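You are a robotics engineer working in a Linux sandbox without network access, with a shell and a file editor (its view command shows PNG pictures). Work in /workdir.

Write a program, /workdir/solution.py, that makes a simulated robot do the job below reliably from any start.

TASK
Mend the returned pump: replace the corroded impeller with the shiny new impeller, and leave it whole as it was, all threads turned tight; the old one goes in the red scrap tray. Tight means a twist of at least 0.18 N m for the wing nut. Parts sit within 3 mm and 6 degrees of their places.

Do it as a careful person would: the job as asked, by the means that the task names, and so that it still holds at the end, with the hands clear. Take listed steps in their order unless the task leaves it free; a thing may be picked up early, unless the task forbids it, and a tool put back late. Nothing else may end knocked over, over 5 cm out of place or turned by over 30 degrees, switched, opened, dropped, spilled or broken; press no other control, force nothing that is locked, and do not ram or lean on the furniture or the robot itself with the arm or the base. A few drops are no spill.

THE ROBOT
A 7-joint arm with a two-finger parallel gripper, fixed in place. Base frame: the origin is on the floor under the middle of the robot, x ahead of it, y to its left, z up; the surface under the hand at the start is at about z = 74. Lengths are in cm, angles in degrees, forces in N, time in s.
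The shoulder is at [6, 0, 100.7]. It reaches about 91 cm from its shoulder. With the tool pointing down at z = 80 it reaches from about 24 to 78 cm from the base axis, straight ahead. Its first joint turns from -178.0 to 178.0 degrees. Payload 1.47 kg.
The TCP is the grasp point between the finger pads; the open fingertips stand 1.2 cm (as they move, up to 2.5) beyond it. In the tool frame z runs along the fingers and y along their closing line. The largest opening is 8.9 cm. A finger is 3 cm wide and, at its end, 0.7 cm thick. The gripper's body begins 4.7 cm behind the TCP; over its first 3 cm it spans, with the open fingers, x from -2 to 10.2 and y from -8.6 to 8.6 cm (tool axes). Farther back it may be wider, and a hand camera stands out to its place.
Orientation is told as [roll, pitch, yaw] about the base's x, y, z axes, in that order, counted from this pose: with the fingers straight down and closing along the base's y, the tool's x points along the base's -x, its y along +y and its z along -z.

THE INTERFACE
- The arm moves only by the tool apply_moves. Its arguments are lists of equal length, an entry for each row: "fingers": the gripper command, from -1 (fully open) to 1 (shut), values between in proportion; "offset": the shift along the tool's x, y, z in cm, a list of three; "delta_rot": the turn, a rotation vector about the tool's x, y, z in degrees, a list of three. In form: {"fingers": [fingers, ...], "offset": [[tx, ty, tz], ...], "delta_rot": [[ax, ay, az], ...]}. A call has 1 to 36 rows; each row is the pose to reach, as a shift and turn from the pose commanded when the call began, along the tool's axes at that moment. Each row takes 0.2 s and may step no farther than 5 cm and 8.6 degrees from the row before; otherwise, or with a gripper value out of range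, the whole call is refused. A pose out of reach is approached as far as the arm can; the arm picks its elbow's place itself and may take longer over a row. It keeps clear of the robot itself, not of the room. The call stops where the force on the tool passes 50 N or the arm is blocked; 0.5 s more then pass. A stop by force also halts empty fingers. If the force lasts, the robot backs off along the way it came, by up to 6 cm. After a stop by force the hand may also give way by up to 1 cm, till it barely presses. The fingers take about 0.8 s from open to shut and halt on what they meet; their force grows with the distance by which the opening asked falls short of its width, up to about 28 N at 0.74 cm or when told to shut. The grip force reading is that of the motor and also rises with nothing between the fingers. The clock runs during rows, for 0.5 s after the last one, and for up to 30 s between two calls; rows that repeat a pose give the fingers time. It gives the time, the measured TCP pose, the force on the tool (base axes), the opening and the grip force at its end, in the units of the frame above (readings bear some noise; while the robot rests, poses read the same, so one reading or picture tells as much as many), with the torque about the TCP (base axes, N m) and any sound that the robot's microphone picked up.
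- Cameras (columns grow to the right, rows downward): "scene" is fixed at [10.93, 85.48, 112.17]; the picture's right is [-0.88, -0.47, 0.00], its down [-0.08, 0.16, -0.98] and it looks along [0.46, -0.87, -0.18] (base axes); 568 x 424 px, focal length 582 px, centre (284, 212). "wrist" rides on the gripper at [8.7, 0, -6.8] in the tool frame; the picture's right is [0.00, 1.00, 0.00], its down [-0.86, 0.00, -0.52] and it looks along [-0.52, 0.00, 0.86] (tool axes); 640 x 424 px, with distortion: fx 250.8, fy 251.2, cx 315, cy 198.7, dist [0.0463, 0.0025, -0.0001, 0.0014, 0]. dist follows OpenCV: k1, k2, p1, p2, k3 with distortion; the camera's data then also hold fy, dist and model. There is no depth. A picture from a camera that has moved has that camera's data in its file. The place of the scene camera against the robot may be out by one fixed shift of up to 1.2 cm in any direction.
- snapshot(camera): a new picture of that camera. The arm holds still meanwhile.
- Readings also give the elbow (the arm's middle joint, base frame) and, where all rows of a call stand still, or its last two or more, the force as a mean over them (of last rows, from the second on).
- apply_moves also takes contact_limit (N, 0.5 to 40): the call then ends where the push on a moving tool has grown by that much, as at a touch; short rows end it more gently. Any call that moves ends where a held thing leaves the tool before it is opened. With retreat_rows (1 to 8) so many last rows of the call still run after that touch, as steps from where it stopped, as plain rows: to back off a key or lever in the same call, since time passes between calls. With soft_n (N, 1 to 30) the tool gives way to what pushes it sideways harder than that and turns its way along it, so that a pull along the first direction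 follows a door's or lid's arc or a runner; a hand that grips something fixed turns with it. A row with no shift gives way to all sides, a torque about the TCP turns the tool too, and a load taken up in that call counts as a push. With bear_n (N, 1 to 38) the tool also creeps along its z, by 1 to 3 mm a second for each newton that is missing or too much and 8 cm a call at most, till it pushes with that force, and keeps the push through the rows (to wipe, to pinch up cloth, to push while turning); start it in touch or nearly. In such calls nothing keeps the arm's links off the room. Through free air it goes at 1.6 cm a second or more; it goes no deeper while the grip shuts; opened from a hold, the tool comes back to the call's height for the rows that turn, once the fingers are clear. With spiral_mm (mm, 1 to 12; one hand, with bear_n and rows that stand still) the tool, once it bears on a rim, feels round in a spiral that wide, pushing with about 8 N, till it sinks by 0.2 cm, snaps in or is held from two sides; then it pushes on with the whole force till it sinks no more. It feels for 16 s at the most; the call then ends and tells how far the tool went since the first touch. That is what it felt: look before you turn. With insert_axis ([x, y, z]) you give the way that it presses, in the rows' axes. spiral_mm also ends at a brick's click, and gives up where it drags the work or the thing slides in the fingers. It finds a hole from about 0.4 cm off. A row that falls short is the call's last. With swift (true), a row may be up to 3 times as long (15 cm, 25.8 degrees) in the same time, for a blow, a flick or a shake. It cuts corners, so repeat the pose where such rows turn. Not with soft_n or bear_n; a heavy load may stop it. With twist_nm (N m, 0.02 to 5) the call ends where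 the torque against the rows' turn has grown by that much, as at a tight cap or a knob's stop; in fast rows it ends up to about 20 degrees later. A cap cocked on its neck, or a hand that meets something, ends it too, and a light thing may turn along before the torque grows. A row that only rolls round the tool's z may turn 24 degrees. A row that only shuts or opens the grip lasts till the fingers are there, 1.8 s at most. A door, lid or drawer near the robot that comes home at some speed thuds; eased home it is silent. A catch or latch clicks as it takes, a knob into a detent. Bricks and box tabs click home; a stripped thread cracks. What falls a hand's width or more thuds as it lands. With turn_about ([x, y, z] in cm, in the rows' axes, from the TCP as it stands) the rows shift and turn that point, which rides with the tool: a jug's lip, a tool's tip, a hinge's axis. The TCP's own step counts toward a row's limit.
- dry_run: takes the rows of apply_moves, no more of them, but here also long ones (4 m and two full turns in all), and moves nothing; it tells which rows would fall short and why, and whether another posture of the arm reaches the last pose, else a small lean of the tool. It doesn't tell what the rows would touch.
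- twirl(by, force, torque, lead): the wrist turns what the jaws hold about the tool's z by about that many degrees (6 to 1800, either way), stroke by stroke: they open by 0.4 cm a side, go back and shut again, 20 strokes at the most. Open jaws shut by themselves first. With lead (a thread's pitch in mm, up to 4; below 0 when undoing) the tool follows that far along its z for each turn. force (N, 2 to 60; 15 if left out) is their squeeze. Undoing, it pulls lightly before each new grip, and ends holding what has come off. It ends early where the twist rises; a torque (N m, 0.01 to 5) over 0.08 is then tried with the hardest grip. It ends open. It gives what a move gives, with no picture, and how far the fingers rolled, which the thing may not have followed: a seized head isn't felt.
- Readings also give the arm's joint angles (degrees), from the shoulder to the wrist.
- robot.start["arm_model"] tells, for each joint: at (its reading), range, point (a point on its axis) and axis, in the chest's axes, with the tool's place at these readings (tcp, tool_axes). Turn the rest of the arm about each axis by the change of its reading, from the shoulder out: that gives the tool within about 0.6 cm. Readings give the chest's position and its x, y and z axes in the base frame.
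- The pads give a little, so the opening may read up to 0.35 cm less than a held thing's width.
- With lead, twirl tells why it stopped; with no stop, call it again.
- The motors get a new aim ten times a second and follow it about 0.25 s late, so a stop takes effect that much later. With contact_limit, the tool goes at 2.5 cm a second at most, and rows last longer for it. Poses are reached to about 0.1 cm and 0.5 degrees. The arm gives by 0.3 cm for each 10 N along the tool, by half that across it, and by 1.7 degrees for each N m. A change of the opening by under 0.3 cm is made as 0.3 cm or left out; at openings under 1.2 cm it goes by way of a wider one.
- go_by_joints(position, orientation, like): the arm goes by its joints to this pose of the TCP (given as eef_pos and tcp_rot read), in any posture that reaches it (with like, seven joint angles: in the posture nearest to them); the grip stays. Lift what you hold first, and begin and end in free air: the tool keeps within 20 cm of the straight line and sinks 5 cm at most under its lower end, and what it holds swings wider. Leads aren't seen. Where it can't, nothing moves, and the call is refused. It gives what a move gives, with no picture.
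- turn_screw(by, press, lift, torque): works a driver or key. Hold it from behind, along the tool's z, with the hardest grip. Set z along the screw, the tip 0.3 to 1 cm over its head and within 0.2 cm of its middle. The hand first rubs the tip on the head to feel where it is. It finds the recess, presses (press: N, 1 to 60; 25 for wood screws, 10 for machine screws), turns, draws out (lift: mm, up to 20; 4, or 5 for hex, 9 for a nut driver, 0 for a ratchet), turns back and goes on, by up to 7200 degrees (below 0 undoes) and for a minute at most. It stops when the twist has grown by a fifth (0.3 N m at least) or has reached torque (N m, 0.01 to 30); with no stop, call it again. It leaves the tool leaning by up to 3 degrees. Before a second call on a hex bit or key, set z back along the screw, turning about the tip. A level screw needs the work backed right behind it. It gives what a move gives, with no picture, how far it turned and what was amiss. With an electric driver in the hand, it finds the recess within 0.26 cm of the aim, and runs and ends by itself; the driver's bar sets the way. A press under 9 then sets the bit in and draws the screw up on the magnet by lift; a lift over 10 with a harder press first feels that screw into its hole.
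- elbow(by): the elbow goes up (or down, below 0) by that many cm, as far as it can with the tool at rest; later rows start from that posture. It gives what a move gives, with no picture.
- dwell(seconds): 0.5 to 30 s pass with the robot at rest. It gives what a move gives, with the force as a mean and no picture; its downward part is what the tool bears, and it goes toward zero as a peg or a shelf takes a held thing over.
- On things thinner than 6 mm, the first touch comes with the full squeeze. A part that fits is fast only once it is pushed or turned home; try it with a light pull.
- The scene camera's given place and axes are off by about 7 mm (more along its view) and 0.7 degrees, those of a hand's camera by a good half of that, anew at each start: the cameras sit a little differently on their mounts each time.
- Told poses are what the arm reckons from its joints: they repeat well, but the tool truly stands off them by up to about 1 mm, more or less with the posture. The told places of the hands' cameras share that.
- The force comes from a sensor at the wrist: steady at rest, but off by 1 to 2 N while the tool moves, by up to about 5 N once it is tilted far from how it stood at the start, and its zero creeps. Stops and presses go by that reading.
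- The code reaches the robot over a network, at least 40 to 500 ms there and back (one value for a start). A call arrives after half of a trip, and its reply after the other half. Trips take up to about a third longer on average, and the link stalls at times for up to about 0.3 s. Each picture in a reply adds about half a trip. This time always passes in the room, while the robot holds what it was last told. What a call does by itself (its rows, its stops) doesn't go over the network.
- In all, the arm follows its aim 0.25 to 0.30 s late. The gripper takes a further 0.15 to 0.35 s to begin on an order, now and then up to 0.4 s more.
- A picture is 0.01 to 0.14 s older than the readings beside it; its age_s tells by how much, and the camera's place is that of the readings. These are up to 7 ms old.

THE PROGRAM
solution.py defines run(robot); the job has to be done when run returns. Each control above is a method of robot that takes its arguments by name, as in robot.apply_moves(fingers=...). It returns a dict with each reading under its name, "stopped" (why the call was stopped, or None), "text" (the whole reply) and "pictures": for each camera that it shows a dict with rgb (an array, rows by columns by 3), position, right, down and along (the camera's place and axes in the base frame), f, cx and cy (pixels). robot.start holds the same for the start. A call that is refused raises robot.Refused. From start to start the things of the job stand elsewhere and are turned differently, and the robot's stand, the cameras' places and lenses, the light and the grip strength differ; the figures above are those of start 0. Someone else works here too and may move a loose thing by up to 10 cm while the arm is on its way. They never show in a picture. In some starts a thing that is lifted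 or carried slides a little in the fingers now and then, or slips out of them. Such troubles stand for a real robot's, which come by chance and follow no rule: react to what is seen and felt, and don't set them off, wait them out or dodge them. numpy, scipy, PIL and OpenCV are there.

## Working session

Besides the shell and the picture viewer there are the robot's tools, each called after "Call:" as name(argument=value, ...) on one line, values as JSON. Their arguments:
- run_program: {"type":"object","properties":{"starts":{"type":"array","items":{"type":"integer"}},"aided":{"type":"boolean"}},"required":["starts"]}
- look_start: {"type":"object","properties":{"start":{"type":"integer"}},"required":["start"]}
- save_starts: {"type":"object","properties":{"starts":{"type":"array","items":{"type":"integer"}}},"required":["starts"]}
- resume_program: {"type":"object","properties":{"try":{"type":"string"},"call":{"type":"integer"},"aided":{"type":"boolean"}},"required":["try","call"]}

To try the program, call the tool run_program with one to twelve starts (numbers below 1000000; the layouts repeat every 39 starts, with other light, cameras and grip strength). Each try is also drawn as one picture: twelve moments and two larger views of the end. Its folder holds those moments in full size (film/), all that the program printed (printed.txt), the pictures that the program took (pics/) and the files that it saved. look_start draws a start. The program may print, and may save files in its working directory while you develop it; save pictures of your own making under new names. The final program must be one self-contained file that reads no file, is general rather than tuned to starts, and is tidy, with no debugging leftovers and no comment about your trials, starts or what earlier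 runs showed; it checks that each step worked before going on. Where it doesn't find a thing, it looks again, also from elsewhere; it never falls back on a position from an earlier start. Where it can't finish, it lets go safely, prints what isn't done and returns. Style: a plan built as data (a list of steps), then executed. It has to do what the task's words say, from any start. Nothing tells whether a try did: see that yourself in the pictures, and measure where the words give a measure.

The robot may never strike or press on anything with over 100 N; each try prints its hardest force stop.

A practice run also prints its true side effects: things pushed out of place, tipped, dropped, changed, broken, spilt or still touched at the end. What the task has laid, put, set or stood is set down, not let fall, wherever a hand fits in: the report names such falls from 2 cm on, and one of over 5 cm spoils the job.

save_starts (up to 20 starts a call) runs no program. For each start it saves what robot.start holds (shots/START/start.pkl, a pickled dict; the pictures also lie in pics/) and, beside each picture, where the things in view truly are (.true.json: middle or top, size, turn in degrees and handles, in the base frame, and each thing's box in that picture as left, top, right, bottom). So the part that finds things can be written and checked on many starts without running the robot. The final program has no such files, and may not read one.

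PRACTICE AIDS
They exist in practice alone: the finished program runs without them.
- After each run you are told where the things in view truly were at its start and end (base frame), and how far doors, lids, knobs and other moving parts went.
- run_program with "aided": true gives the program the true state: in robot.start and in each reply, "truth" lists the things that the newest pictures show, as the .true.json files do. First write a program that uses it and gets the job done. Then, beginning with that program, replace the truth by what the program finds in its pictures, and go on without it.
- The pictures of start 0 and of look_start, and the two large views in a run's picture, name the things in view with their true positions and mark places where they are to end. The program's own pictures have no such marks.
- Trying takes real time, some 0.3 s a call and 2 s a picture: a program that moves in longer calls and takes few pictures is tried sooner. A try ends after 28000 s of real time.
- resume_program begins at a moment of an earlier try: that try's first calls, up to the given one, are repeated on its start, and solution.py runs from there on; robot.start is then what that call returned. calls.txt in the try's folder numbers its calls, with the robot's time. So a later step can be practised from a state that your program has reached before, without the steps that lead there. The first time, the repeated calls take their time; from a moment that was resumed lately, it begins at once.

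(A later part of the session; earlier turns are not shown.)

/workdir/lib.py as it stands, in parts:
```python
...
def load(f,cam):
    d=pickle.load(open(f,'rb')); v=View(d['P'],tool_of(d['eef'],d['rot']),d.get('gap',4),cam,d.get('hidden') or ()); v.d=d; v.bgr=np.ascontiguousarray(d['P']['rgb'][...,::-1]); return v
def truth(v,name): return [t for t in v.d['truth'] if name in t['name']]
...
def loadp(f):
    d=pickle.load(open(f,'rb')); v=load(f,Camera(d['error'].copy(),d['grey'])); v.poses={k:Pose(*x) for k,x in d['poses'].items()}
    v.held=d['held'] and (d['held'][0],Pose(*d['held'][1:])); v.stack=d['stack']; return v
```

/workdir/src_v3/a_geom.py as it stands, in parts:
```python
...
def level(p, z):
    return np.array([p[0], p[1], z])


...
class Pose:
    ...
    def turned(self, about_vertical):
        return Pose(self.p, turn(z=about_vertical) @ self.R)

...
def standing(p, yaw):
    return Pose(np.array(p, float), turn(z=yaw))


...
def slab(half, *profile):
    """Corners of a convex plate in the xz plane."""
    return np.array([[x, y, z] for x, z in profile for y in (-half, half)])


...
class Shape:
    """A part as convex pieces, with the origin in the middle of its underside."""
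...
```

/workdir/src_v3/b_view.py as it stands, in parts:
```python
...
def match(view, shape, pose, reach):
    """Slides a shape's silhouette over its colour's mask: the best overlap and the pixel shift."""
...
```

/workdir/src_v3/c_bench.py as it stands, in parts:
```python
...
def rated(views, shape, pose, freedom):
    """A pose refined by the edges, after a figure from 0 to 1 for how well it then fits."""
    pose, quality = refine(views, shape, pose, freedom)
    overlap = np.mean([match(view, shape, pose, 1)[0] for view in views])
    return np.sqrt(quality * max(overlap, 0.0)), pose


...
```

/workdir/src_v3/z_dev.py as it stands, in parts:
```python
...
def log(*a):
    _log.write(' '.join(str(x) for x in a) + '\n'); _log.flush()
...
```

```bash
cd /workdir && sed -n 1,330p src/e_job.py
```

```text
# ---------------------------------------------------------------- the job

@dataclass(eq=False)
class Part:
    name: str
    shape: Shape
    mounted: bool = False
    pose: Pose = None          # where it was last seen or left
    home: Pose = None          # its place on the pump
    hold: Pose = None          # its pose in the tool frame, while it is held
    makeshift: bool = False    # the hold is no good for fitting it
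    askew: bool = False        # it is not held as was meant
    failed_grasps: list = field(default_factory=list)


class Job:
    def __init__(self, robot):
        self.arm = Arm(robot)
        self.bench = START_SURFACE
        self.pump = self.map = self.hub_top = None
        self.nuts = [Part(f"wing nut {k + 1}", NUT, mounted=True) for k in range(3)]
        self.cover = Part("cover", COVER, mounted=True)
        self.old = Part("corroded impeller", OLD_IMPELLER, mounted=True)
        self.new = Part("new impeller", NEW_IMPELLER)
        self.tray = Part("scrap tray", TRAY)
        self.parts = self.nuts + [self.cover, self.old, self.new, self.tray]

    # -- getting about

    def above(self, tool):
        """The tool raised till the whole hand is clear of the pump."""
        lowest = tool(hand_points(0.0))[:, 2].min()
        return within_reach(tool.raised(max(0.0, self.bench + TRAVEL_HEIGHT - FINGERTIP - lowest)))

    def square_over(self, p):
        """The tool at a point with its camera to the side, whichever side is nearer."""
        return tool_with_wrist(p, np.copysign(90.0, wrist_angle(self.arm.pose)))

    def rise(self):
        arm = self.arm
        if self.above(arm.pose).p[2] > arm.pose.p[2] + 0.5:
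            arm.move(self.above(arm.pose), rest=0)
        if 180 - arm.pose.tilt > STEEP:
            arm.move(within_reach(tool_at(arm.pose.p, arm.pose.yaw)))

    def travel(self, tool):
        """Up, across, and down again with a guard."""
        arm = self.arm
        if apart(arm.pose.p, tool.p) > 1.0 or angle_between(arm.pose, tool) > 10:
            self.rise()
            stations = [tool_at(tool.p, tool.yaw), tool] if 180 - tool.tilt > STEEP else [tool]
            for station in stations:
                if arm.move(self.above(station)):
                    raise Setback("the arm met something on its way")
                arm.straighten()
        self.descend(tool)

    def descend(self, tool):
        arm = self.arm
        if tool.p[2] < arm.pose.p[2] - 0.3 and arm.move(tool, step=0.5, contact_limit=5):
            raise Setback("the hand met something on its way down")
        if np.linalg.norm(arm.pose.p - tool.p) > 0.01:
            arm.move(tool)

    def approach(self, tool):
        self.travel(tool)
        self.arm.trim(tool)

    def obstacles(self, part, floor):
        """Upright cylinders round all else that stands over a level: x, y, radius, top."""
        pieces = [self.pump(piece) for piece in PUMP_PIECES]
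        for other in self.parts:
            if other is not part and other.pose:
                pieces += map(other.pose, TRAY_RIM if other is self.tray else other.shape.pieces)
        cylinders = np.array([cylinder_round(piece) for piece in pieces])
        return cylinders[cylinders[:, 3] > floor + 0.3]

    def crowding(self, tool, opening, obstacles):
        """A cost for how near the open hand comes to obstacles and to room that was not seen free."""
        points = tool(hand_points(opening))
        beside = np.linalg.norm(points[:, None, :2] - obstacles[:, :2], axis=2) - obstacles[:, 2]
        gap = np.maximum(beside, points[:, 2:] - obstacles[:, 3]).min(initial=np.inf)
        return 8 * max(0, 1.2 - gap) ** 2 + max(0, 3 - self.map.room_at(points))

    def strain(self, tool):
        """A cost for how awkward a pose is for the arm."""
        wrist, tilt = wrist_angle(tool), 180 - tool.tilt
        if abs(wrist) > WRIST_RANGE or reach_margin(tool.raised(2.0)) < 0:
            return np.inf
        return 0.1 * tilt + 0.01 * max(0, abs(wrist) - 100) + 0.002 * abs(wrist - wrist_angle(self.arm.pose))

    def probe(self, p, expected):
        """The height of a top, felt with the shut fingertips."""
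        arm = self.arm
        self.rise()
        arm.grip(0.0)
        self.travel(self.above(self.square_over(p)))
        if not arm.lower(arm.pose.p[2] - FINGERTIP - expected - 1.0, limit=4, step=0.4):
            if not arm.lower(4.0, step=0.08):
                raise Setback("nothing was felt where the pump's top should be")
        top = arm.measured.p[2] - FINGERTIP + 0.04
        arm.move(arm.pose.raised(0.6), rest=0)
        return top

    # -- finding things

    def look(self, sought=None):
        """A picture, without the held part and whatever could be taken for the sought one."""
        hidden = []
        for part in self.parts:
            if part.hold:
                hidden += map(self.arm.measured @ part.hold, part.shape.pieces)
            elif sought not in (None, part) and part.pose and part.shape.colour in ("brass", "brown"):
                hidden += map(part.pose, part.shape.pieces)
        if sought is self.cover and apart(sought.pose.p, self.pump.p) > 1.0:
            hidden.append(self.pump(HOUSING))
        return self.arm.look(hidden)

    def hover(self, spot, height, wrist):
        """Goes to where the camera has a spot a little ahead of it."""
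        tool = tool_with_wrist(level(spot, self.bench + height), wrist)
        self.travel(within_reach(tool.shifted((CAMERA_OFFSET - 0.4 * height) * heading(tool.yaw))))

    def find_pump(self):
        arm = self.arm
        arm.grip(0.0)
        height = max(arm.pose.p[2], self.bench + SURVEY_HEIGHT)
        for direction, (out, wrist) in product((0, -35, 35, -70, 70), ((62, 150.0), (56, 90.0), (56, -90.0))):
            arm.swing_to(within_reach(tool_with_wrist(level(out * heading(direction), height), wrist)))
            arm.camera.grey = None
            for guess in pump_candidates([arm.look()], level(60 * heading(direction), self.bench), 32.0):
                if self.measure_pump(guess):
                    return
        raise Failure("no pump was seen")

    def measure_pump(self, guess):
        """Looks at a likely pump from all sides and feels its height; tells whether it is one."""
        arm = self.arm

        def view_from(back, ahead, height, wrist):
            tool = tool_with_wrist(guess.p - back * heading(bearing(guess.p)) + height * UP, wrist)
            self.travel(within_reach(tool.shifted(ahead * heading(tool.yaw))))
            return arm.look()

        arm.camera.grey = None
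        views = [view_from(6, 2, SURVEY_HEIGHT, wrist) for wrist in (90, -90)]
        guess = next(pump_candidates(views, guess.p, 6.0), None)
        if not guess:
            return False
        views += [view_from(back, 4, TRAVEL_HEIGHT + 0.5, wrist)
                  for back, wrist in ((9, -90), (0, -90), (0, 0), (0, 90), (9, 90))]
        knob = COVER_SEAT + COVER.height
        for felt in (False, True):
            if felt:
                self.bench = self.probe(guess.p, self.bench + knob) - knob
            guess, nut_poses = calibrate(views, standing(level(guess.p, self.bench), guess.yaw), arm.camera)
            if not guess:
                arm.camera.error = np.zeros(6)
                self.rise()
                return False
        self.pump = guess
        for nut, pose in zip(self.nuts, nut_poses):
            nut.pose = nut.home = pose
        self.cover.pose = self.cover.home = self.pump.raised(COVER_SEAT)
        self.map = BenchMap(self.pump.p)
        for view in views:
            self.map.add(view)
        return True

    def places_to_look(self, part):
        """Where a part was last, then the patches of its colour that show from high up all round."""
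        middle = (part.pose or self.pump).p
        if part.pose:
            yield middle
        for direction, distance in ((0, 0), (90, 20), (-90, 20), (180, 18), (135, 30), (-135, 30)):
            spot = middle + distance * heading(bearing(middle) + direction)
            for wrist in sorted((90, -90), key=lambda angle: abs(angle - wrist_angle(self.arm.pose))):
                self.hover(spot, SURVEY_HEIGHT, wrist)
                view = self.look(part)
                self.map.add(view)
                spots = [view.point_at(uv, self.bench + 1.0) for uv in patches(view, part.shape, self.bench)]
                yield from sorted((p for p in spots if self.map.room_at(p) > 0), key=lambda p: apart(p, middle))[:2]
        if part is self.cover:
            part.pose = part.home
            yield part.home.p

    def examine(self, part, spot):
        """Looks at a spot from two sides; notes the part's pose and tells whether it is near there."""
        shape, wrists = part.shape, (-90.0, 90.0)
        if 4.0 < apart(spot, self.pump.p) < 12.5:
            facing_pump = wrist_angle(tool_at(spot, bearing(self.pump.p - spot)))
            wrists = [np.clip(wrap(facing_pump + side), -150, 150) for side in (-45, 45)]
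        views = []
        for wrist in sorted(wrists, key=lambda angle: abs(angle - wrist_angle(self.arm.pose))):
            self.hover(spot, TRAVEL_HEIGHT + max(0, 1.4 * shape.radius - 4), wrist)
            views.append(self.look(part))
        crossings = [crossing(views, pair) for pair in product(*(patches(view, shape, self.bench) for view in views))]
        middles = [p for p, miss in crossings if miss < 0.3 * shape.radius
                   and -shape.radius < p[2] - self.bench < TRAVEL_HEIGHT and self.map.room_at(p) > 0]
        for middle in sorted(middles, key=lambda p: apart(p, spot))[:2]:
            fit, pose = fit_part(views, shape, middle, self.bench)
            if fit > 0.55:
                turns = [pose @ standing(np.zeros(3), a) for a in np.arange(0, 360, shape.period)]
                part.pose = min(turns, key=lambda turned: angle_between(turned, part.pose or pose))
                return True
        return False

    def locate(self, part):
        """Finds a part, and notes whether it sits on its stud, studs or shaft."""
        for spot in self.places_to_look(part):
            if self.examine(part, spot) and (apart(part.pose.p, spot) < 4.0 or self.examine(part, part.pose.p)):
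                pose, home = part.pose, part.home
                part.mounted = bool(home and apart(pose.p, home.p) < 0.4 and pose.p[2] < home.p[2] + 1.2)
                return
        raise Failure(f"the {part.name} was not found")

    def measure(self, part):
        """Brings a part's pose up to date from where the hand is; tells whether it is there."""
        shape, view = part.shape, self.look(part)
        middle = part.pose(shape.middle)
        attitudes = [turn(z=a) @ part.pose.R for a in ([0] if shape.marks else range(-16, 17, 8))]
        _, R, (uv,) = best_matches([view], shape, middle, attitudes, 1.0)[0]
        pose = Pose(view.point_at(uv, middle[2]) - R @ shape.middle, R)
        if shape.marks and pose.tilt < 1:
            pose = standing(pose.p, hexagon_yaw(view, pose(shape.height * UP)))
        fit, pose = rated([view], shape, pose, (0, 1) if shape.marks else (0, 1, 5))
        if fit < (0.7 if shape is TRAY else 0.5):
            return False
        part.pose = pose
        return True

    # -- handling

    def best_grasp(self, part):
        obstacles = self.obstacles(part, part.shape.lowest(part.pose))

        def cost(grasp):
            tool = grasp.tool
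            if tool.tilt < 145 or np.isinf(self.strain(tool)):
                return np.inf
            hold = tool.inverse() @ part.pose
            total = self.strain(tool) + self.crowding(tool, grasp.opening, obstacles) + grasp.doubt
            total += 0.2 * max(0.0, tilt_at(righting_lean(hold), hold) - 25.0)
            total += sum(12 * np.exp(-angle_between(tool, failed) / 25)
                         for failed in part.failed_grasps if apart(tool.p, failed.p) < 2.5)
            if part is self.cover:
                total += 0.05 * abs(abs(wrist_angle(part.home @ hold.inverse())) - 90)
            return total

        return cheapest(grasps(part.shape, part.pose), cost, f"the {part.name} cannot be reached")

    def close_on(self, part, width):
        """Shuts the fingers on a part and notes how it lies in them."""
        arm = self.arm
        before = arm.measured
        arm.grip(0.0)
        hold = before.inverse() @ part.pose
        part.hold, part.makeshift = Pose(hold.p * [1, 0, 1], hold.R), False
        part.askew = abs(arm.gap - width) > 0.15 + 0.08 * width
        if part.askew:
            raise Setback(f"the fingers missed the {part.name}")

    def pick_up(self, part):
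        arm = self.arm
        chosen = self.best_grasp(part)
        part.failed_grasps.append(chosen.tool)
        arm.grip(chosen.opening)
        self.travel(within_reach(chosen.tool.raised(4.0)))
        if not self.measure(part):
            raise Setback(f"the {part.name} is not where it was seen")
        grasp = min(grasps(part.shape, part.pose), key=lambda g: (
            angle_between(g.tool, chosen.tool) + 5 * np.linalg.norm(g.tool.p - chosen.tool.p)
            + 100 * abs(g.width - chosen.width)))
        self.descend(grasp.tool.backed(2.3))
        arm.trim(grasp.tool.backed(2.3))
        self.descend(grasp.tool.raised(0.4 * grasp.deep))
        if grasp.deep and arm.lower(0.9, limit=2, step=0.05):
            arm.move(arm.pose.raised(0.1))
        self.close_on(part, grasp.width)
        part.makeshift = grasp.doubt > 0
        part.failed_grasps.clear()
        self.lift(part)

    def still_held(self, part):
        return bool(part.hold) and self.arm.gap > 0.6 * part.shape.grip_width

    def lift(self, part):
        part.mounted = False
        self.arm.move(self.arm.pose.backed(1.5), step=0.5)
        if not self.still_held(part):
            raise Setback(f"the {part.name} slipped out of the fingers")

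    def let_go(self, part):
        arm = self.arm
        if part.hold:
            part.pose, part.hold = arm.measured @ part.hold, None
        arm.grip(max(arm.gap + 1.4, part.shape.opening))
        arm.move(within_reach(arm.pose.backed(4.0)))

    def free_spot(self, part):
        """A bare place near the pump where the hand has room."""
        bench, points = self.map, self.map.points
        radius = part.shape.radius
        space = np.minimum(bench.distances(bench.bare) - radius, bench.from_middle - 13.0 - radius / 2)
        for other in self.parts:
            if other is not part and other.pose and not other.mounted:
                space = np.minimum(space, bench.distances_from(other.pose.p) - other.shape.radius - radius - 1.0)
        out = np.hypot(points[..., 0], points[..., 1])
        cost = ((bench.from_middle + bench.distances_from(self.arm.pose.p)) / 2 + 10 * np.maximum(0, 3.5 - space)
                + 2 * np.maximum(0, 14 - bench.room) + np.maximum(0, 52 - out) + 3 * np.maximum(0, out - 70))
        best = np.unravel_index(cost.argmin(), cost.shape)
        if space[best] < 1.0:
            raise Failure(f"there is no room on the bench for the {part.name}")
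        return points[best]

    def resting_tool(self, part, spot, leans):
        """The tool's pose, at one of some leans, when the held part or a fingertip touches down at a spot."""
        tools, obstacles, opening = [], self.obstacles(part, self.bench), self.arm.gap + 1.6
        for yaw, lean in product(range(0, 360, 15), leans):
            tool = tool_at(np.zeros(3), yaw, lean)
            pose = tool @ part.hold
            lowest = min(part.shape.lowest(pose), tool(finger_pieces(opening)[0])[:, 2].min())
            tools.append(tool.shifted(spot - level(pose(part.shape.middle), lowest)))

        def cost(tool):
            sideways = 0.02 * part.makeshift * abs(abs(wrist_angle(tool)) - 70)
            return self.strain(tool) + self.crowding(tool, opening, obstacles) + sideways
```

```bash
cd /workdir && sed -n 330,649p src/e_job.py; cat src/z_dev.py build.sh lib.py ed.py dig.py
```

```text
        return cheapest(tools, cost, f"the place for the {part.name} cannot be reached")

    def set_down(self, part, spot, leans):
        self.travel(self.resting_tool(part, spot, leans).raised(1.5))
        if not (self.still_held(part) and self.arm.lower(2.8)):
            raise Setback(f"the {part.name} did not touch down")
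        self.let_go(part)
        if part.pose.tilt < 40:
            part.pose = standing(level(part.pose.p, spot[2]), part.pose.yaw)

    def park(self, part):
        """Stands the held part on the bench; a fallen nut on the cover's knob, where the hand can lie level."""
        lean = 0.0 if part.askew else righting_lean(part.hold)
        if lean > STEEP and part.shape is NUT:
            return self.set_down(part, self.cover.home(COVER.height * UP), [lean])
        spot = self.free_spot(part)
        try:
            self.set_down(part, spot, [min(lean, STEEP)])
        except Setback:
            self.map.bare &= self.map.distances_from(spot) > 1.0
            raise
        if not self.measure(part):
            self.locate(part)

    def scrap(self, part):
        self.locate(self.tray)
        floor = self.tray.pose(TRAY_FLOOR * UP)
        self.set_down(part, floor - heading(bearing(floor)), LEANS)
        self.locate(self.tray)
        self.locate(part)
        x, y, z = self.tray.pose.inverse()(part.pose(part.shape.middle))
        if abs(x) > 5.5 or abs(y) > 4.0 or z > TRAY.height:
            raise Setback(f"the {part.name} is not in the tray")

    def recover(self, part):
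        """Gets the hand clear after a mishap. A part that is still held is to be taken anew."""
        arm = self.arm
        part.makeshift = True
        if (part.mounted or not self.still_held(part)
                or arm.move(within_reach(arm.pose.raised(2.5)), step=0.3, contact_limit=15)):
            self.let_go(part)
        self.rise()

    def carry(self, part, take_off, put):
        """Takes a part from the pump or the bench and puts it somewhere, afresh after any mishap."""
        mishap = None
        for _ in range(ATTEMPTS):
            try:
                if mishap:
                    self.recover(part)
                if not part.hold:
                    if mishap or not part.mounted:
                        self.locate(part)
                    (take_off if part.mounted else self.pick_up)(part)
                if put in (self.park, self.scrap) or not part.makeshift:
                    return put(part)
                self.park(part)
                mishap = None
            except Setback as setback:
                mishap = setback
        raise Failure(str(mishap or f"the {part.name} could not be stood upright"))

    # -- the nuts

    def turn_nut(self, nut, wrist, **guards):
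        """Turns the held nut till the wrist is at an angle; the hand's sway tells where the stud is."""
        arm = self.arm
        before, angle = arm.measured.p, wrist - wrist_angle(arm.pose)
        stopped = arm.roll(angle, **guards)
        if not stopped and abs(angle) > 150:
            nut.home = nut.home.shifted(level(0.4 * ((before + arm.measured.p) / 2 - nut.home.p), 0.0))
        return stopped

    def regrip_nut(self, nut, back, z):
        """Opens the fingers, turns the wrist back by half a turn, and shuts them on the wings."""
        arm = self.arm
        arm.grip(ROUND_THE_WINGS)
        arm.roll(back)
        arm.move(Pose(level(nut.home.p, z), arm.pose.R), rest=0)
        arm.grip(0.0)
        if abs(arm.gap - NUT.grip_width) > 0.2:
            raise Setback(f"the fingers missed the {nut.name}")

    def comes_off(self):
        """A light pull on the held nut; the hand goes back if the thread still holds."""
        arm = self.arm
        start = arm.pose
        arm.move(start.raised(0.45), step=0.15, rest=2)
        if arm.reading["contact_force"][2] > -2.5:
            return True
        arm.move(start, rest=0)
        return False

    def unscrew(self, nut):
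        arm = self.arm
        self.rise()
        arm.grip(ROUND_THE_WINGS)
        tool = tool_at(nut.pose.p + NUT.grip_height * UP, nut.pose.yaw)
        self.approach(tool_with_wrist(tool.p, wrap(wrist_angle(tool) - 60.0, 180.0) + 60.0))
        self.close_on(nut, NUT.grip_width)
        threads_end = self.bench + STUD_TOP - PILOT_DEPTH + NUT.grip_height
        for _ in range(2 * HALF_TURNS):
            self.turn_nut(nut, -90.0)
            if arm.pose.p[2] > threads_end - 1.2 * PITCH and self.comes_off():
                nut.hold = Pose(np.array([0, 0, NUT.grip_height]), POINTING_DOWN)
                return self.lift(nut)
            self.regrip_nut(nut, 180.0, min(arm.pose.p[2] + PITCH / 2, threads_end))
        raise Failure(f"the {nut.name} does not come off")

    def screw_on(self, nut):
        arm = self.arm
        start = level(nut.home.p, self.bench + STUD_TOP - PILOT_DEPTH)
        tools = [standing(start, nut.home.yaw + a) @ nut.hold.inverse() for a in (33, 213)]
        tool = min(tools, key=lambda tool: abs(wrist_angle(tool) + 70.0))
        self.approach(tool.raised(1.2))
        arm.lower(1.6, limit=2, step=0.06)
        arm.come_to_rest()
        if arm.measured.p[2] > tool.p[2] + 0.2:
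            arm.bear(5, spiral_mm=3)
            arm.come_to_rest()
        if abs(arm.measured.p[2] - tool.p[2]) > 0.2 or not self.still_held(nut):
            raise Setback(f"the {nut.name} did not go onto its stud")
        arm.move(Pose(level(arm.pose.p, tool.p[2] - 0.08), tool.R))
        self.turn_nut(nut, 90.0)
        self.regrip_nut(nut, -180.0, arm.pose.p[2] - PITCH / 2)
        self.turn_nut(nut, 90.0)
        if self.comes_off():
            raise Setback(f"the thread of the {nut.name} did not take")
        nut.mounted = True
        self.tighten(nut, 270.0 - wrist_angle(tool))

    def resists(self, twist):
        """Turns the held nut on by small steps; tells whether it came to resist with a twist."""
        arm = self.arm
        while arm.twist < twist:
            if wrist_angle(arm.pose) > 150.0:
                return False
            arm.roll(np.clip((twist - arm.twist) / 0.02, 2.0, 10.0))
        return True

    def tighten(self, nut, turned):
        """Screws a started nut down and tight; it must take about as many turns as its thread has."""
        arm = self.arm
        seat = self.bench + NUT_SEAT + NUT.grip_height
        while turned < 180.0 * (HALF_TURNS + 4):
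            self.regrip_nut(nut, -180.0, max(arm.pose.p[2] - PITCH / 2, seat - 0.05))
            begin = wrist_angle(arm.pose)
            stopped = self.turn_nut(nut, 90.0, twist_nm=0.12)
            if turned + wrist_angle(arm.pose) - begin < 180.0 * (HALF_TURNS - 2.5):
                if stopped and self.resists(0.15):
                    raise Setback(f"the {nut.name} binds before it is down")
            elif stopped and self.resists(TIGHTENING_TWIST):
                self.let_go(nut)
                nut.pose = standing(nut.home.p, nut.pose.yaw)
                return
            turned += wrist_angle(arm.pose) - begin
        raise Setback(f"the {nut.name} does not get tight")

    # -- the cover and the impellers

    def grasp_mounted(self, part):
        self.rise()
        self.arm.grip(part.shape.opening)
        part.pose = part.home.raised(max(0.0, part.pose.p[2] - part.home.p[2]))
        self.approach(self.square_over(part.pose(part.shape.grip_height * UP)))
        self.close_on(part, part.shape.grip_width)

    def pull_off(self, part):
        arm = self.arm
        self.grasp_mounted(part)
        clear = arm.pose.p[2] + part.home.p[2] - part.pose.p[2] + 2.1
        if part is self.cover:
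            arm.move(Pose(level(arm.pose.p, clear), arm.pose.R), step=0.15)
        else:
            self.work_along(part, clear)
        if arm.measured.p[2] < clear - 0.4:
            raise Setback(f"the {part.name} is stuck")
        self.lift(part)

    def work_along(self, part, goal):
        """Moves a tight impeller along its shaft, twisting it to and fro under a light force."""
        arm = self.arm
        way, idle = np.sign(goal - arm.pose.p[2]), 0
        for _ in range(24):
            resistance = -way * arm.reading["contact_force"][2]
            left = goal - arm.pose.p[2]
            if idle > 2 or (abs(left) < 0.01 and resistance < 4):
                return
            advance = np.clip(left, -0.3, 0.3) if resistance < 7 else 0.0
            held, grasp, before = arm.pose @ part.hold, part.hold.inverse(), arm.measured.p[2]
            arm.follow([held.raised(advance * min(1, (i + 1) / 12)).turned(twist) @ grasp
                        for i, twist in enumerate([6, 0, -6, 0] * 4 + [0])])
            idle = idle + 1 if abs(arm.measured.p[2] - before) < 0.04 else 0

    def look_into_pump(self):
        tool = self.square_over(level(self.pump.p, self.bench + 13.4))
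        self.travel(tool.shifted(7.5 * heading(tool.yaw)))
        return self.look()

    def inspect_shaft(self):
        """Notes how high the old impeller sits and how the shaft's hexagon is turned."""
        hub = self.pump.p + (IMPELLER_SEAT + OLD_IMPELLER.height) * UP
        self.hub_top = self.probe(hub, hub[2])
        yaw = hexagon_yaw(self.look_into_pump(), hub - 0.5 * UP, bright=True)
        self.old.pose = self.old.home = self.new.home = standing(self.pump.p + IMPELLER_SEAT * UP, yaw)

    def offer(self, part, entry):
        """Brings the held part just over its studs or its shaft; gives the tool's pose at the seat."""
        def tool_for(angle):
            return part.home.turned(angle) @ part.hold.inverse()

        tool = tool_for(cheapest(np.arange(0, 360, part.shape.period),
                                 lambda angle: self.strain(tool_for(angle)) + (part is self.cover) * angle,
                                 f"the place of the {part.name} cannot be reached"))
        self.approach(tool.raised(entry + 0.8))
        return tool

    def fit_impeller(self, part):
        arm = self.arm
        seat = self.offer(part, SHAFT_LENGTH).p[2]
        arm.lower(SHAFT_LENGTH + 1.2, limit=4, step=0.1)
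        self.work_along(part, seat - 0.4)
        if arm.measured.p[2] > seat + SHAFT_LENGTH - 0.5:
            arm.bear(8, spiral_mm=4)
            self.work_along(part, seat - 0.4)
        if arm.measured.p[2] > seat + SHAFT_LENGTH - 0.5:
            raise Setback(f"the {part.name} did not go onto its shaft")
        part.mounted = True
        for _ in range(4):
            self.let_go(part)
            high = self.probe(part.home.p, self.hub_top) - self.hub_top
            part.pose = part.home.raised(high)
            yaw = hexagon_yaw(self.look_into_pump(), part.pose(part.shape.height * UP))
            askew = wrap(yaw - part.home.yaw, part.shape.period)
            if abs(high) < 0.15 and abs(askew) < 3.5:
                part.pose = None
                return
            self.grasp_mounted(part)
            arm.move(arm.pose.turned(-askew))
            self.work_along(part, arm.pose.p[2] - high - 0.5)
        raise Setback(f"the {part.name} does not go home")

    def fit_cover(self, part):
        arm = self.arm
        entry = STUD_TOP - COVER_SEAT
        seat = self.offer(part, entry).p[2]
        arm.lower(entry + 1.4, limit=5, step=0.1)
        if arm.measured.p[2] > seat + 0.3:
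            arm.bear(8, spiral_mm=4)
        if arm.measured.p[2] > seat + entry - 0.7:
            raise Setback("the cover did not go onto its studs")
        self.let_go(part)
        part.pose, part.mounted = part.home, True
        top = part.home.p[2] + COVER.height
        for push in (0, 10, 25):
            if push:
                arm.lower(1.0)
                arm.bear(push)
            if abs(self.probe(part.home.p, top) - top) < 0.15:
                return
        raise Setback("the cover does not go down")

    # -- the end

    def withdraw(self):
        self.hover(self.pump.p - 10 * heading(bearing(self.pump.p)), SURVEY_HEIGHT, 90.0)

    def give_up(self):
        """Puts down what is held and takes the hand clear, as far as each of these still goes."""
        arm = self.arm
        for part in self.parts:
            with suppress(Failure, arm.robot.Refused):
                if part.hold:
                    self.recover(part)
                if part.hold:
                    self.set_down(part, self.free_spot(part), LEANS)
        with suppress(Failure, arm.robot.Refused):
            if any(map(self.still_held, self.parts)):
                arm.lower(arm.pose.p[2] - self.bench, limit=4, step=0.4)
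            arm.grip(arm.gap + 1.4)
            self.rise()


def cheapest(choices, cost, otherwise):
    least, choice = min(((cost(choice), choice) for choice in choices), key=lambda pair: pair[0])
    if np.isinf(least):
        raise Failure(otherwise)
    return choice


def plan(job):
    """The steps in order: (what it is, what does it, its arguments)."""
    return [
        ("find the pump", job.find_pump, ()),
        ("find the scrap tray", job.locate, (job.tray,)),
        ("find the new impeller", job.locate, (job.new,)),
        *[(f"take off {nut.name}", job.carry, (nut, job.unscrew, job.park)) for nut in job.nuts],
        ("take off the cover", job.carry, (job.cover, job.pull_off, job.park)),
        ("see how the impeller sits", job.inspect_shaft, ()),
        ("put the corroded impeller in the scrap tray", job.carry, (job.old, job.pull_off, job.scrap)),
        ("fit the new impeller", job.carry, (job.new, job.pull_off, job.fit_impeller)),
        ("put the cover back", job.carry, (job.cover, job.pull_off, job.fit_cover)),
        *[(f"screw on {nut.name}", job.carry, (nut, job.unscrew, job.screw_on)) for nut in job.nuts],
        ("take the hand clear", job.withdraw, ()),
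    ]


def run(robot):
    job = Job(robot)
    steps = plan(job)
    for index, (name, action, arguments) in enumerate(steps):
        try:
            action(*arguments)
        except (Failure, robot.Refused) as trouble:
            job.give_up()
            print(f"Stopped at '{name}': {trouble}.")
            print("Not done: " + "; ".join(step[0] for step in steps[index:]) + ".")
            return
    print("The pump is mended.")


# ================= practice wrapper =================
import pickle, traceback, time, functools
np.set_printoptions(precision=2, suppress=True, linewidth=200)
_log = open('log.txt', 'w')
def log(*a):
    _log.write(' '.join(str(x) for x in a) + '\n'); _log.flush()
_S = dict(job=None, n=0, snap=0, stack=[], truth=None)
def _fmt(x):
    if isinstance(x, Pose): return f'P({x.p[0]:.2f},{x.p[1]:.2f},{x.p[2]:.2f} y{wrap(x.yaw):.1f} t{min(x.tilt,180-x.tilt) if x.tilt>150 else x.tilt:.1f})'
    if isinstance(x, Part): return x.name
    if isinstance(x, Grasp): return f'G({_fmt(x.tool)} w{x.width:.1f} d{x.doubt:.1f} lean{righting_lean(x.tool.inverse()):.0f})'
    if isinstance(x, (tuple, list)): return '[' + ','.join(map(_fmt, x[:4])) + ']'
    if isinstance(x, (float, np.floating)): return f'{x:.2f}'
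    if isinstance(x, (np.ndarray, int, bool, np.bool_, str)) or x is None: return str(x)
    return '.'
class _Robot:
    def __init__(s, r): s.r = r; s.start = r.start; s.Refused = r.Refused; s.last = r.start
    def __getattr__(s, name):
        def call(**kw):
            l = getattr(s.r, name)(**kw); _S['n'] += 1
            if name == 'snapshot':
                k = _S['snap']; _S['snap'] += 1; job = _S['job']; P = l['pictures'][kw['camera']]
                held = [p for p in job.parts if p.hold]
                pickle.dump(dict(P=P, eef=s.last['eef_pos'], rot=s.last['tcp_rot'], gap=s.last['finger_gap'], truth=l.get('truth'), stack=list(_S['stack']),
                                 error=job.arm.camera.error, grey=job.arm.camera.grey, bench=job.bench, pump=job.pump and (job.pump.p, job.pump.R),
                                 poses={p.name: (p.pose.p, p.pose.R) for p in job.parts if p.pose},
                                 hidden=_S.get('hidden'), sought=_S.get('sought'), held=held and (held[0].name, held[0].hold.p, held[0].hold.R)), open(f'p{k:03d}.pkl', 'wb'))
                T = [(t['name'][:6], t.get('centre'), t['yaw'], t.get('tilt')) for t in l.get('truth') or [] if 'leaflet' not in t['name']]
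                log(f'    #{_S["n"]} SNAP p{k:03d}', *T)
                return l
            s.last = l
            extra = [x for x in l['text'].split('\n') if x.split(':')[0] not in ('time_s','eef_pos','tcp_rot','contact_force','wrist_torque','finger_gap','grasp_force','joint angles','elbow','chest position','chest axes','mean force',"joints allow a turn about the tool's z of") and not x.startswith('stopped in')]
            g = {k: (round(v, 2) if isinstance(v, float) else v) for k, v in kw.items() if k not in ('fingers', 'offset', 'delta_rot', 'insert_axis', 'like', 'position', 'orientation')}
            log(f'    #{_S["n"]}', name[:5], len(kw.get('fingers', [])), g or '', 't', l['time_s'], l['eef_pos'], l['tcp_rot'], 'F', l['contact_force'], 'T', l['wrist_torque'][2], 'E', int(l['elbow'][2]), 'gap', l['finger_gap'], l['grasp_force'],
                'J', [int(j) for j in l['joint angles']], ('STOP ' + l['stopped'][11:60]) if l['stopped'] else '', extra or '')
            return l
        return call
def _trace(f, name, method=True):
    @functools.wraps(f)
    def g(*a, **k):
        d = len(_S['stack']); _S['stack'].append(name)
        if method: log('>' * (d + 1), name, *map(_fmt, a[1:]))
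        try: r = f(*a, **k)
        except BaseException as e:
            log('!' * (d + 1), name, repr(e)); raise
        finally: _S['stack'].pop()
        if r is not None or name == 'measure': log('<' * (d + 1), name, _fmt(r), *[_fmt(x.pose) for x in a[1:] if isinstance(x, Part) and x.pose])
        return r
    return g
for _n, _f in list(vars(Job).items()):
    if callable(_f) and _n not in ('__init__', 'above', 'rise', 'crowding', 'strain', 'obstacles', 'descend', 'travel', 'approach', 'regrip_nut', 'turn_nut', 'hover', 'look', 'square_over', 'places_to_look', 'still_held'): setattr(Job, _n, _trace(_f, _n))
for _n in ('calibrate', 'rated', 'fit_part', 'hexagon_yaw'): globals()[_n] = _trace(globals()[_n], _n, False)
_look = Arm.look
def _look2(s, hidden=()): _S['hidden'] = list(hidden); return _look(s, hidden)
Arm.look = _look2
_jlook = Job.look
def _jlook2(s, sought=None): _S['sought'] = sought and sought.name; return _jlook(s, sought)
Job.look = _jlook2
_init = Job.__init__
def _init2(s, robot): _init(s, robot); _S['job'] = s
Job.__init__ = _init2
_run = run
def run(robot):
    try: _run(_Robot(robot))
    except Exception: log(traceback.format_exc()); print(traceback.format_exc()[-600:])
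#!/bin/sh
# build.sh dev | final
cd /workdir
if [ "$1" = final ]; then cat src/[a-y]_*.py > solution.py; else cat src/[a-z]_*.py > solution.py; fi
python3 -m py_compile solution.py && wc -l solution.py
import glob,pickle,os,sys,time
exec(''.join(open(f).read() for f in sorted(glob.glob('/workdir/src/[a-y]_*.py'))))
from mont import mont
from crop import crop
np.set_printoptions(precision=2,suppress=True,linewidth=200)
def tool_of(eef,rot): return Pose(np.array(eef,float),Rotation.from_euler('xyz',rot,degrees=True).as_matrix()@POINTING_DOWN)
def load(f,cam):
    d=pickle.load(open(f,'rb')); v=View(d['P'],tool_of(d['eef'],d['rot']),d.get('gap',4),cam,d.get('hidden') or ()); v.d=d; v.bgr=np.ascontiguousarray(d['P']['rgb'][...,::-1]); return v
def truth(v,name): return [t for t in v.d['truth'] if name in t['name']]
def over(v,polys,S=3,h=None,col=(0,255,0)):
    c=np.concatenate(polys); m=(c.min(0)+c.max(0))/2; h=h or (c.max(0)-c.min(0)).max()/2+8; S=S if S<20 else S/2/h
    im=crop(v.bgr,m[0],m[1],h,S)
    for q in polys: cv2.polylines(im,[np.round((q[hull_order(q)]-m+h)*S*16).astype(np.int32)],True,col,1,cv2.LINE_AA,4)
    return im
def masks(v):
    o=(v.bgr*0.5).astype(np.uint8)
    for k,c in dict(brass=(0,255,255),brown=(0,90,160),blue=(255,80,0),red=(0,0,255)).items(): o[v.mask[k]>0]=c
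    cv2.drawContours(o,cv2.findContours(v.open,cv2.RETR_LIST,cv2.CHAIN_APPROX_NONE)[0],-1,(0,255,0),1)
    return o
def loadp(f):
    d=pickle.load(open(f,'rb')); v=load(f,Camera(d['error'].copy(),d['grey'])); v.poses={k:Pose(*x) for k,x in d['poses'].items()}
    v.held=d['held'] and (d['held'][0],Pose(*d['held'][1:])); v.stack=d['stack']; return v
def sub(f,a,b):
    f='/workdir/src/'+f; s=open(f).read(); assert s.count(a)==1,(f,a,s.count(a)); open(f,'w').write(s.replace(a,b))
from lib import *
import re
KEY={'wing':'wing nut','cove':'impeller cover','corr':'corroded','new ':'shiny'}
def digest(run,slides=True):
    L=open(f'{run}/log.txt').read().split('\n'); out=[]; step=''; last=''
    for i,l in enumerate(L):
        if l.startswith('> '): step=l[2:24]
        if l.startswith('    #') and 'SNAP' not in l: last=l
        if 'left the' in l and l.startswith('    #'):
            out.append(f'[{step}] LEFT '+' '.join(l.split()[:1])+' '+re.search(r't [\d.]+ (\[.*?\])',l).group(0)+(' thud' if 'thud' in l else ''))
        elif l.startswith('    #') and 'heard' in l: out.append(f'[{step}] {l.split()[0]} '+l[l.index('heard'):][:30])
        elif re.match(r'!+ ',l) and not L[i-1].startswith('!') and 'a part left' not in l: out.append(f'[{step}] {last.split()[0]} '+l[:90])
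        elif re.match(r'<+ (measure|close_on|screw_on|fit_\w+|verify\w*|check_hold|try_\w+) False',l): out.append(f'[{step}] {last.split()[0]} '+l[:30])
        elif 'spiral' in l or ('out of reach' in l and 'elbow' not in l) or ('STOP' in l and 'force on the tool chang' not in l and 'torque grew' not in l): out.append(f'[{step}] '+l.split()[0]+' '+('spiral' if 'spiral' in l else 'elbow' if 'elbow' in l else l[l.index(' J ')+30:][:90]))
        m=re.search(r'SNAP (p\d+)',l)
        if m and slides and 'check_hold' in L[i-1]:
            v=loadp(f'{run}/{m.group(1)}.pkl')
            if not v.held or not v.d['truth']: continue
            P=v.tool@v.held[1]; n=v.held[0][:4]; T=truth(v,KEY[n])
            if not T: continue
            c=P(np.array([0,0,{'wing':.9,'cove':1.25}.get(n,1.1)]))
            t=min(T,key=lambda t:np.linalg.norm(t['centre']-c)); tc=np.array(t['centre'])
            if n=='cove': tc=tc+0.85*heading(t['yaw']+90)
            e=(tc-c)@v.tool.R
            if np.linalg.norm(e)<3 and (np.linalg.norm(e)>0.3 or t.get('tilt',0)>2): out.append(f'[{step}] slide {m.group(1)} {e} tilt {t.get("tilt")}')
    return out
if __name__=='__main__':
    for run in sorted(glob.glob(f'runs/{sys.argv[1]}_start*'),key=lambda r:int(r.split('start')[1])):
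        o=digest(run); print(run[5:],open(run+'/printed.txt').read()[:60].split('\n')[0]); prev=None
        for x in o[:int(sys.argv[2]) if len(sys.argv)>2 else 14]: print('    ',x)
```

```bash
cd /workdir && ls runs | tail -15; grep -n "locate scrap" -A14 runs/022_start12/log.txt | cut -c1-220 | head -70; cat crop.py mont.py
```

```text
019_start28
020_start28
021_start28
022_start12
022_start13
022_start14
022_start15
022_start16
022_start17
022_start18
022_start19
022_start31
022_start36
022_start37
022_start38
31:> locate scrap tray
32-    #24 apply 1  t 43.5 [66.76, -4.85, 89.51] [0.1, 0.1, 86.0] F [-0.5, -0.6, -0.4] T -0.01 E 122 gap 0.0 22.7 J [12, 32, -22, 86, 13, 63, 81]  
33-    #25 apply 7  t 45.5 [66.6, -9.04, 106.11] [0.0, 0.0, 86.0] F [0.1, -0.1, -0.2] T -0.02 E 122 gap 0.0 22.5 J [5, 31, -23, 60, 12, 90, 79]  
34-    #26 SNAP p008 ('shiny ', [73.1, 8.9, 75.1], 98.0, 0) ('impell', [66.1, -5.0, 82.8], -90.0, 0) ('wing n', [69.6, -9.6, 83.1], -90.0, 0) ('wing n', [69.6, -0.4, 83.1], -90.0, 0) ('wing n', [61.7, -5.0, 83.1], -90.0,
35->> examine scrap tray [ 69.1  -21.63  75.05]
36-    #27 apply 7  t 47.9 [68.72, -22.86, 99.0] [0.2, -0.1, 72.9] F [-0.1, 0.1, 0.3] T 0.0 E 116 gap 0.0 22.3 J [-9, 47, -24, 45, 18, 89, 80]  
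37-    #28 SNAP p009 ('shiny ', [73.1, 8.9, 75.1], 98.0, 0) ('impell', [66.1, -5.0, 82.8], -90.0, 0) ('wing n', [69.6, -9.6, 83.1], -90.0, 0) ('wing n', [69.6, -0.4, 83.1], -90.0, 0) ('wing n', [61.7, -5.0, 83.1], -90.0,
38-    #29 apply 24  t 53.5 [69.44, -20.38, 99.01] [0.3, 0.0, -107.5] F [-0.1, 0.0, -0.4] T -0.01 E 118 gap 0.0 22.6 J [-19, 44, 4, 49, -2, 86, -89]  
39-    #30 SNAP p010 ('shiny ', [73.1, 8.9, 75.1], 98.0, 0) ('impell', [66.1, -5.0, 82.8], -90.0, 0) ('wing n', [69.6, -9.6, 83.1], -90.0, 0) ('wing n', [69.6, -0.4, 83.1], -90.0, 0) ('wing n', [61.7, -5.0, 83.1], -90.0,
40-<<<< rated [0.67,P(67.97,-28.72,74.05 y88.9 t0.0)]
41-<<< fit_part [0.67,P(67.97,-28.72,74.05 y88.9 t0.0)]
42-<< examine True P(67.97,-28.72,74.05 y88.9 t0.0)
43->> examine scrap tray [ 67.97 -28.72  74.05]
44-    #31 apply 4  t 55.7 [67.1, -27.08, 99.02] [0.0, 0.1, -113.0] F [0.0, 0.0, -0.2] T -0.02 E 117 gap 0.0 22.7 J [-25, 46, 2, 46, -1, 87, -90]  
45-    #32 SNAP p011 ('shiny ', [73.1, 8.9, 75.1], 98.0, 0) ('impell', [66.1, -5.0, 82.8], -90.0, 0) ('wing n', [69.6, -9.6, 83.1], -90.0, 0) ('wing n', [69.6, -0.4, 83.1], -90.0, 0) ('wing n', [61.7, -5.0, 83.1], -90.0,
--
424:>>> locate scrap tray
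425->>>> examine scrap tray [ 68.35 -28.41  74.05]
426-    #315 apply 1  t 577.2 [66.92, -4.89, 89.54] [0.0, 0.0, -94.3] F [0.4, 0.1, -1.5] T -0.01 E 122 gap 2.2 27.8 J [-20, 32, 20, 86, -12, 63, -83]  
427-    #316 apply 9  t 579.8 [67.28, -26.64, 98.92] [-0.1, 0.0, -112.5] F [0.4, 0.2, -1.4] T 0.0 E 117 gap 2.2 27.9 J [-29, 46, 12, 46, -9, 88, -87]  
428-    #317 SNAP p021 ('shiny ', [73.1, 8.9, 75.1], 98.0, 0) ('impell', [48.1, 3.0, 75.3], -86.0, 0) ('wing n', [55.9, -18.5, 74.9], 75.0, 0) ('wing n', [58.9, 10.6, 74.9], 105.0, 0) ('wing n', [50.9, -11.9, 74.9], 75.0
429-    #318 apply 24  t 585.4 [66.23, -28.87, 98.96] [0.1, -0.2, 67.4] F [0.1, 0.1, -1.6] T -0.01 E 117 gap 2.2 28.2 J [-18, 46, -15, 46, 11, 88, 82]  
430-    #319 SNAP p022 ('shiny ', [73.1, 8.9, 75.1], 98.0, 0) ('impell', [48.1, 3.0, 75.3], -86.0, 0) ('wing n', [55.9, -18.5, 74.9], 75.0, 0) ('wing n', [58.9, 10.6, 74.9], 105.0, 0) ('wing n', [50.9, -11.9, 74.9], 75.0
431-<<<<<< rated [0.67,P(68.36,-28.42,74.05 y91.7 t0.0)]
432-<<<<< fit_part [0.67,P(68.36,-28.42,74.05 y91.7 t0.0)]
433-<<<< examine True P(68.36,-28.42,74.05 y91.7 t0.0)
434->>> set_down corroded impeller [ 67.44 -28.04  74.45] [0,-8,8,-16]
435->>>> resting_tool corroded impeller [ 67.44 -28.04  74.45] [0,-8,8,-16]
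436-<<<< resting_tool P(67.70,-27.09,78.51 y-105.0 t24.0) P(66.88,-4.88,80.75 y-29.8 t0.0)
437-    #320 apply 28  t 588.6 [66.52, -28.32, 96.6] [0.0, -6.1, 116.1] F [0.5, 0.3, -1.7] T 0.0 E 111 gap 2.2 28.0 J [-25, 58, -3, 27, 6, 99, 37]  ['out of reach, approached as far as the arm can: row 8 (row 8: the arm 
438-    #321 apply 35 {'contact_limit': 5} t 589.9 [66.39, -28.14, 95.5] [-0.1, -7.0, 124.3] F [0.4, 0.0, -1.5] T 0.01 E 108 gap 2.2 27.0 J [-26, 64, 0, 18, 4, 103, 29]  ['out of reach, approached as far as the arm can: 
--
446:>>> locate scrap tray
447->>>> examine scrap tray [ 68.36 -28.42  74.05]
448-    #325 apply 10  t 601.7 [66.25, -28.87, 98.95] [0.1, 0.2, 67.6] F [0.4, 0.0, -1.4] T -0.01 E 117 gap 2.2 27.7 J [-21, 46, -8, 46, 6, 87, 84]  
449-    #326 SNAP p023 ('shiny ', [73.1, 8.9, 75.1], 98.0, 0) ('impell', [48.1, 3.0, 75.3], -86.0, 0) ('wing n', [55.9, -18.5, 74.9], 75.0, 0) ('wing n', [58.9, 10.6, 74.9], 105.0, 0) ('wing n', [50.9, -11.9, 74.9], 75.0
450-    #327 apply 24  t 607.4 [67.17, -26.58, 98.92] [0.0, 0.0, -112.7] F [0.1, 0.3, -1.8] T -0.01 E 117 gap 2.2 28.0 J [-33, 46, 21, 47, -15, 87, -85]  
451-    #328 SNAP p024 ('shiny ', [73.1, 8.9, 75.1], 98.0, 0) ('impell', [48.1, 3.0, 75.3], -86.0, 0) ('wing n', [55.9, -18.5, 74.9], 75.0, 0) ('wing n', [58.9, 10.6, 74.9], 105.0, 0) ('wing n', [50.9, -11.9, 74.9], 75.0
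452-<<<<<< rated [0.65,P(68.37,-28.40,74.05 y91.7 t0.0)]
453-<<<<< fit_part [0.65,P(68.37,-28.40,74.05 y91.7 t0.0)]
454-<<<< examine True P(68.37,-28.40,74.05 y91.7 t0.0)
455->>> set_down corroded impeller [ 67.45 -28.02  74.45] [0,-8,8,-16]
456->>>> resting_tool corroded impeller [ 67.45 -28.02  74.45] [0,-8,8,-16]
457-<<<< resting_tool P(67.71,-27.07,78.51 y-105.0 t24.0) P(66.88,-4.88,80.75 y-29.8 t0.0)
458-    #329 apply 5  t 610.1 [67.73, -27.03, 89.9] [-0.1, -23.9, -105.0] F [0.0, 0.1, -1.5] T -0.01 E 117 gap 2.2 28.1 J [-23, 45, 12, 65, -34, 73, -78]  
459-    #330 apply 21 {'contact_limit': 5} t 614.9 [67.73, -27.05, 79.93] [-0.1, -23.9, -105.0] F [0.2, -0.2, -1.5] T -0.02 E 114 gap 2.2 28.2 J [-23, 52, 10, 70, -36, 63, -73]  
460-    #331 apply 24 {'contact_limit': 2.5} t 618.1 [67.71, -27.07, 78.8] [-0.1, -23.9, -105.0] F [0.2, -0.6, 0.4] T -0.02 E 114 gap 2.2 27.4 J [-23, 53, 10, 70, -36, 62, -72] STOP row 13: the force on the tool changed 
--
464:>>> locate scrap tray
465->>>> examine scrap tray [ 68.37 -28.4   74.05]
466-    #334 apply 3  t 621.9 [68.15, -25.45, 89.96] [-0.1, -23.8, -105.0] F [0.2, -0.1, 0.1] T -0.02 E 117 gap 3.6 0.0 J [-21, 45, 11, 65, -33, 73, -77]  
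467-    #335 apply 5  t 623.7 [67.16, -26.54, 99.04] [-0.1, 0.0, -112.7] F [0.1, 0.1, -0.1] T -0.01 E 117 gap 3.64 0.1 J [-31, 46, 18, 46, -13, 88, -85]  
468-    #336 SNAP p025 ('shiny ', [73.1, 8.9, 75.1], 98.0, 0) ('impell', [48.1, 3.0, 75.3], -86.0, 0) ('wing n', [55.9, -18.5, 74.9], 75.0, 0) ('wing n', [58.9, 10.6, 74.9], 105.0, 0) ('wing n', [50.9, -11.9, 74.9], 75.0
469-    #337 apply 24  t 629.4 [66.25, -28.87, 98.96] [0.0, -0.2, 67.3] F [0.4, 0.1, -0.5] T 0.0 E 117 gap 3.64 0.0 J [-20, 46, -10, 46, 7, 87, 84]  
470-    #338 SNAP p026 ('shiny ', [73.1, 8.9, 75.1], 98.0, 0) ('impell', [48.1, 3.0, 75.3], -86.0, 0) ('wing n', [55.9, -18.5, 74.9], 75.0, 0) ('wing n', [58.9, 10.6, 74.9], 105.0, 0) ('wing n', [50.9, -11.9, 74.9], 75.0
471-<<<<<< rated [0.68,P(68.37,-28.30,74.05 y92.1 t0.0)]
472-<<<<< fit_part [0.68,P(68.37,-28.30,74.05 y92.1 t0.0)]
473-<<<< examine True P(68.37,-28.30,74.05 y92.1 t0.0)
474->>> locate corroded impeller
475->>>> examine corroded impeller [ 67.34 -28.44  74.45]
476-    #339 apply 5  t 631.9 [68.27, -26.12, 89.66] [0.1, 0.1, 66.9] F [0.3, 0.0, -0.1] T 0.0 E 116 gap 3.64 0.0 J [-18, 47, -7, 60, 5, 73, 87]  
477-    #340 SNAP p027 ('shiny ', [73.1, 8.9, 75.1], 98.0, 0) ('impell', [48.1, 3.0, 75.3], -86.0, 0) ('wing n', [55.9, -18.5, 74.9], 75.0, 0) ('wing n', [58.9, 10.6, 74.9], 105.0, 0) ('wing n', [50.9, -11.9, 74.9], 75.0
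478-    #341 apply 24  t 637.5 [66.37, -30.67, 89.63] [0.1, -0.1, -113.1] F [0.2, 0.1, 0.0] T 0.0 E 116 gap 3.64 0.0 J [-37, 48, 20, 59, -15, 74, -86]  
import cv2,sys,numpy as np
from mont import mont
def crop(f,cx,cy,h,S):
    im=cv2.imread(f) if isinstance(f,str) else f
    return cv2.warpAffine(im,np.array([[S,0,-(cx-h)*S],[0,S,-(cy-h)*S]],float),(int(2*h*S),int(2*h*S)),flags=cv2.INTER_CUBIC)
import cv2,numpy as np,sys
def mont(files,out,cols=3,scale=1.0,labels=None):
    ims=[cv2.imread(f) if isinstance(f,str) else f for f in files]
    ims=[cv2.resize(i,None,fx=scale,fy=scale,interpolation=cv2.INTER_AREA if scale<1 else cv2.INTER_CUBIC) for i in ims]
    h=max(i.shape[0] for i in ims);w=max(i.shape[1] for i in ims)
    rows=(len(ims)+cols-1)//cols
    M=np.zeros((rows*h,cols*w,3),np.uint8)
    for k,i in enumerate(ims):
        r,c=divmod(k,cols);M[r*h:r*h+i.shape[0],c*w:c*w+i.shape[1]]=i
        cv2.putText(M,str(labels[k] if labels else k),(c*w+4,r*h+16),0,0.55,(0,255,255),2)
    cv2.imwrite(out,M)
if __name__=='__main__':
    mont(sys.argv[4:],sys.argv[1],int(sys.argv[2]),float(sys.argv[3]))
```

```bash
cd /workdir && cat > t_tray.py <<'E'
from lib import *
import re
# pairs of views in which the tray was examined
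pairs=[]
for run in sorted(glob.glob('runs/022_start*')):
    L=open(run+'/log.txt').read().split('\n')
    for i,l in enumerate(L):
        if re.match(r'>+ examine scrap tray',l):
            ps=re.findall(r'SNAP (p\d+)','\n'.join(L[i:i+8]))[:2]
            pairs.append((run,ps))
print(len(pairs))
V=[]
for run,ps in pairs:
    vs=[loadp(f'{run}/{p}.pkl') for p in ps]
    T=truth(vs[0],'tray')
    if T: V.append((run,vs,T[0]))
print(V[0][2])
def mk(a,b,c,d,e): return Shape([np.r_[slab(b,(-a,0.),(a,0.)),slab(d,(-c,e),(c,e),(-c,4.0),(c,4.0))]],'red',180.,4.,10.)
for par in [(7,5.5,7.5,6,3.9),(7,5.5,8.15,6.65,3.9),(7.5,6,8.1,6.6,3.7),(7.5,6,8.2,6.7,3.7),(7.5,6,8.3,6.8,3.7),(7.5,6,8.0,6.5,3.7)]:
    S=mk(*par); q=[]
    for run,vs,T in V[::2]:
        P=standing(level(T['centre'],74.0),T['yaw'])
        q.append(max(rated(vs,S,P.turned(a),(0,1,5))[0] for a in (0,90)))
    print(par,np.round([min(q),np.median(q),max(q)],2))
E
python3 t_tray.py
```

```text
44
{'name': 'red scrap tray', 'centre': [68.0, -29.0, 76.0], 'size': [15.0, 12.0, 4.0], 'yaw': -87.0, 'tilt': 0, 'foot_top_z': [74.0, 78.0]}
(7, 5.5, 7.5, 6, 3.9) [0.64 0.79 0.89]
(7, 5.5, 8.15, 6.65, 3.9) [0.7  0.76 0.93]
(7.5, 6, 8.1, 6.6, 3.7) [0.93 0.97 0.99]
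(7.5, 6, 8.2, 6.7, 3.7) [0.67 0.68 0.76]
(7.5, 6, 8.3, 6.8, 3.7) [0.63 0.67 0.68]
(7.5, 6, 8.0, 6.5, 3.7) [0.73 0.82 0.89]
```

```bash
cd /workdir && ls; python3 - <<'E'
import glob,json,collections
C=collections.Counter()
for f in glob.glob('/workdir/shots/*/pics/*.true.json')+glob.glob('/workdir/shots/*/*.true.json'):
    d=json.load(open(f))
    L=d if isinstance(d,list) else d.get('things',d)
    for t in L:
        C[(t['name'],tuple(t.get('size',())))]+=1
for k,v in sorted(C.items()): print(k,v)
E
```

```text
__pycache__
base.py
body.py
build.sh
cal.pkl
cams.pkl
crop.py
dd.py
dig.py
drop_test.py
ed.py
lg.sh
lib.py
mk.sh
mkr.sh
mont.py
pics
resume_test.py
runs
shots
show.py
solution.py
src
src_v1
src_v2
src_v3
start0
t1.py
t2.py
t3.py
t4.py
t5.py
t6.py
t7.py
t_tray.py
tab.py
v
vis0.py
('impeller cover', (10.8, 10.5, 2.5)) 78
('red scrap tray', (15.0, 12.0, 4.0)) 26
('scrap', (14.2, 11.2)) 76
('shiny new impeller', (5.9, 5.9, 2.2)) 78
('wing nut', (3.2, 1.4, 1.8)) 234
```

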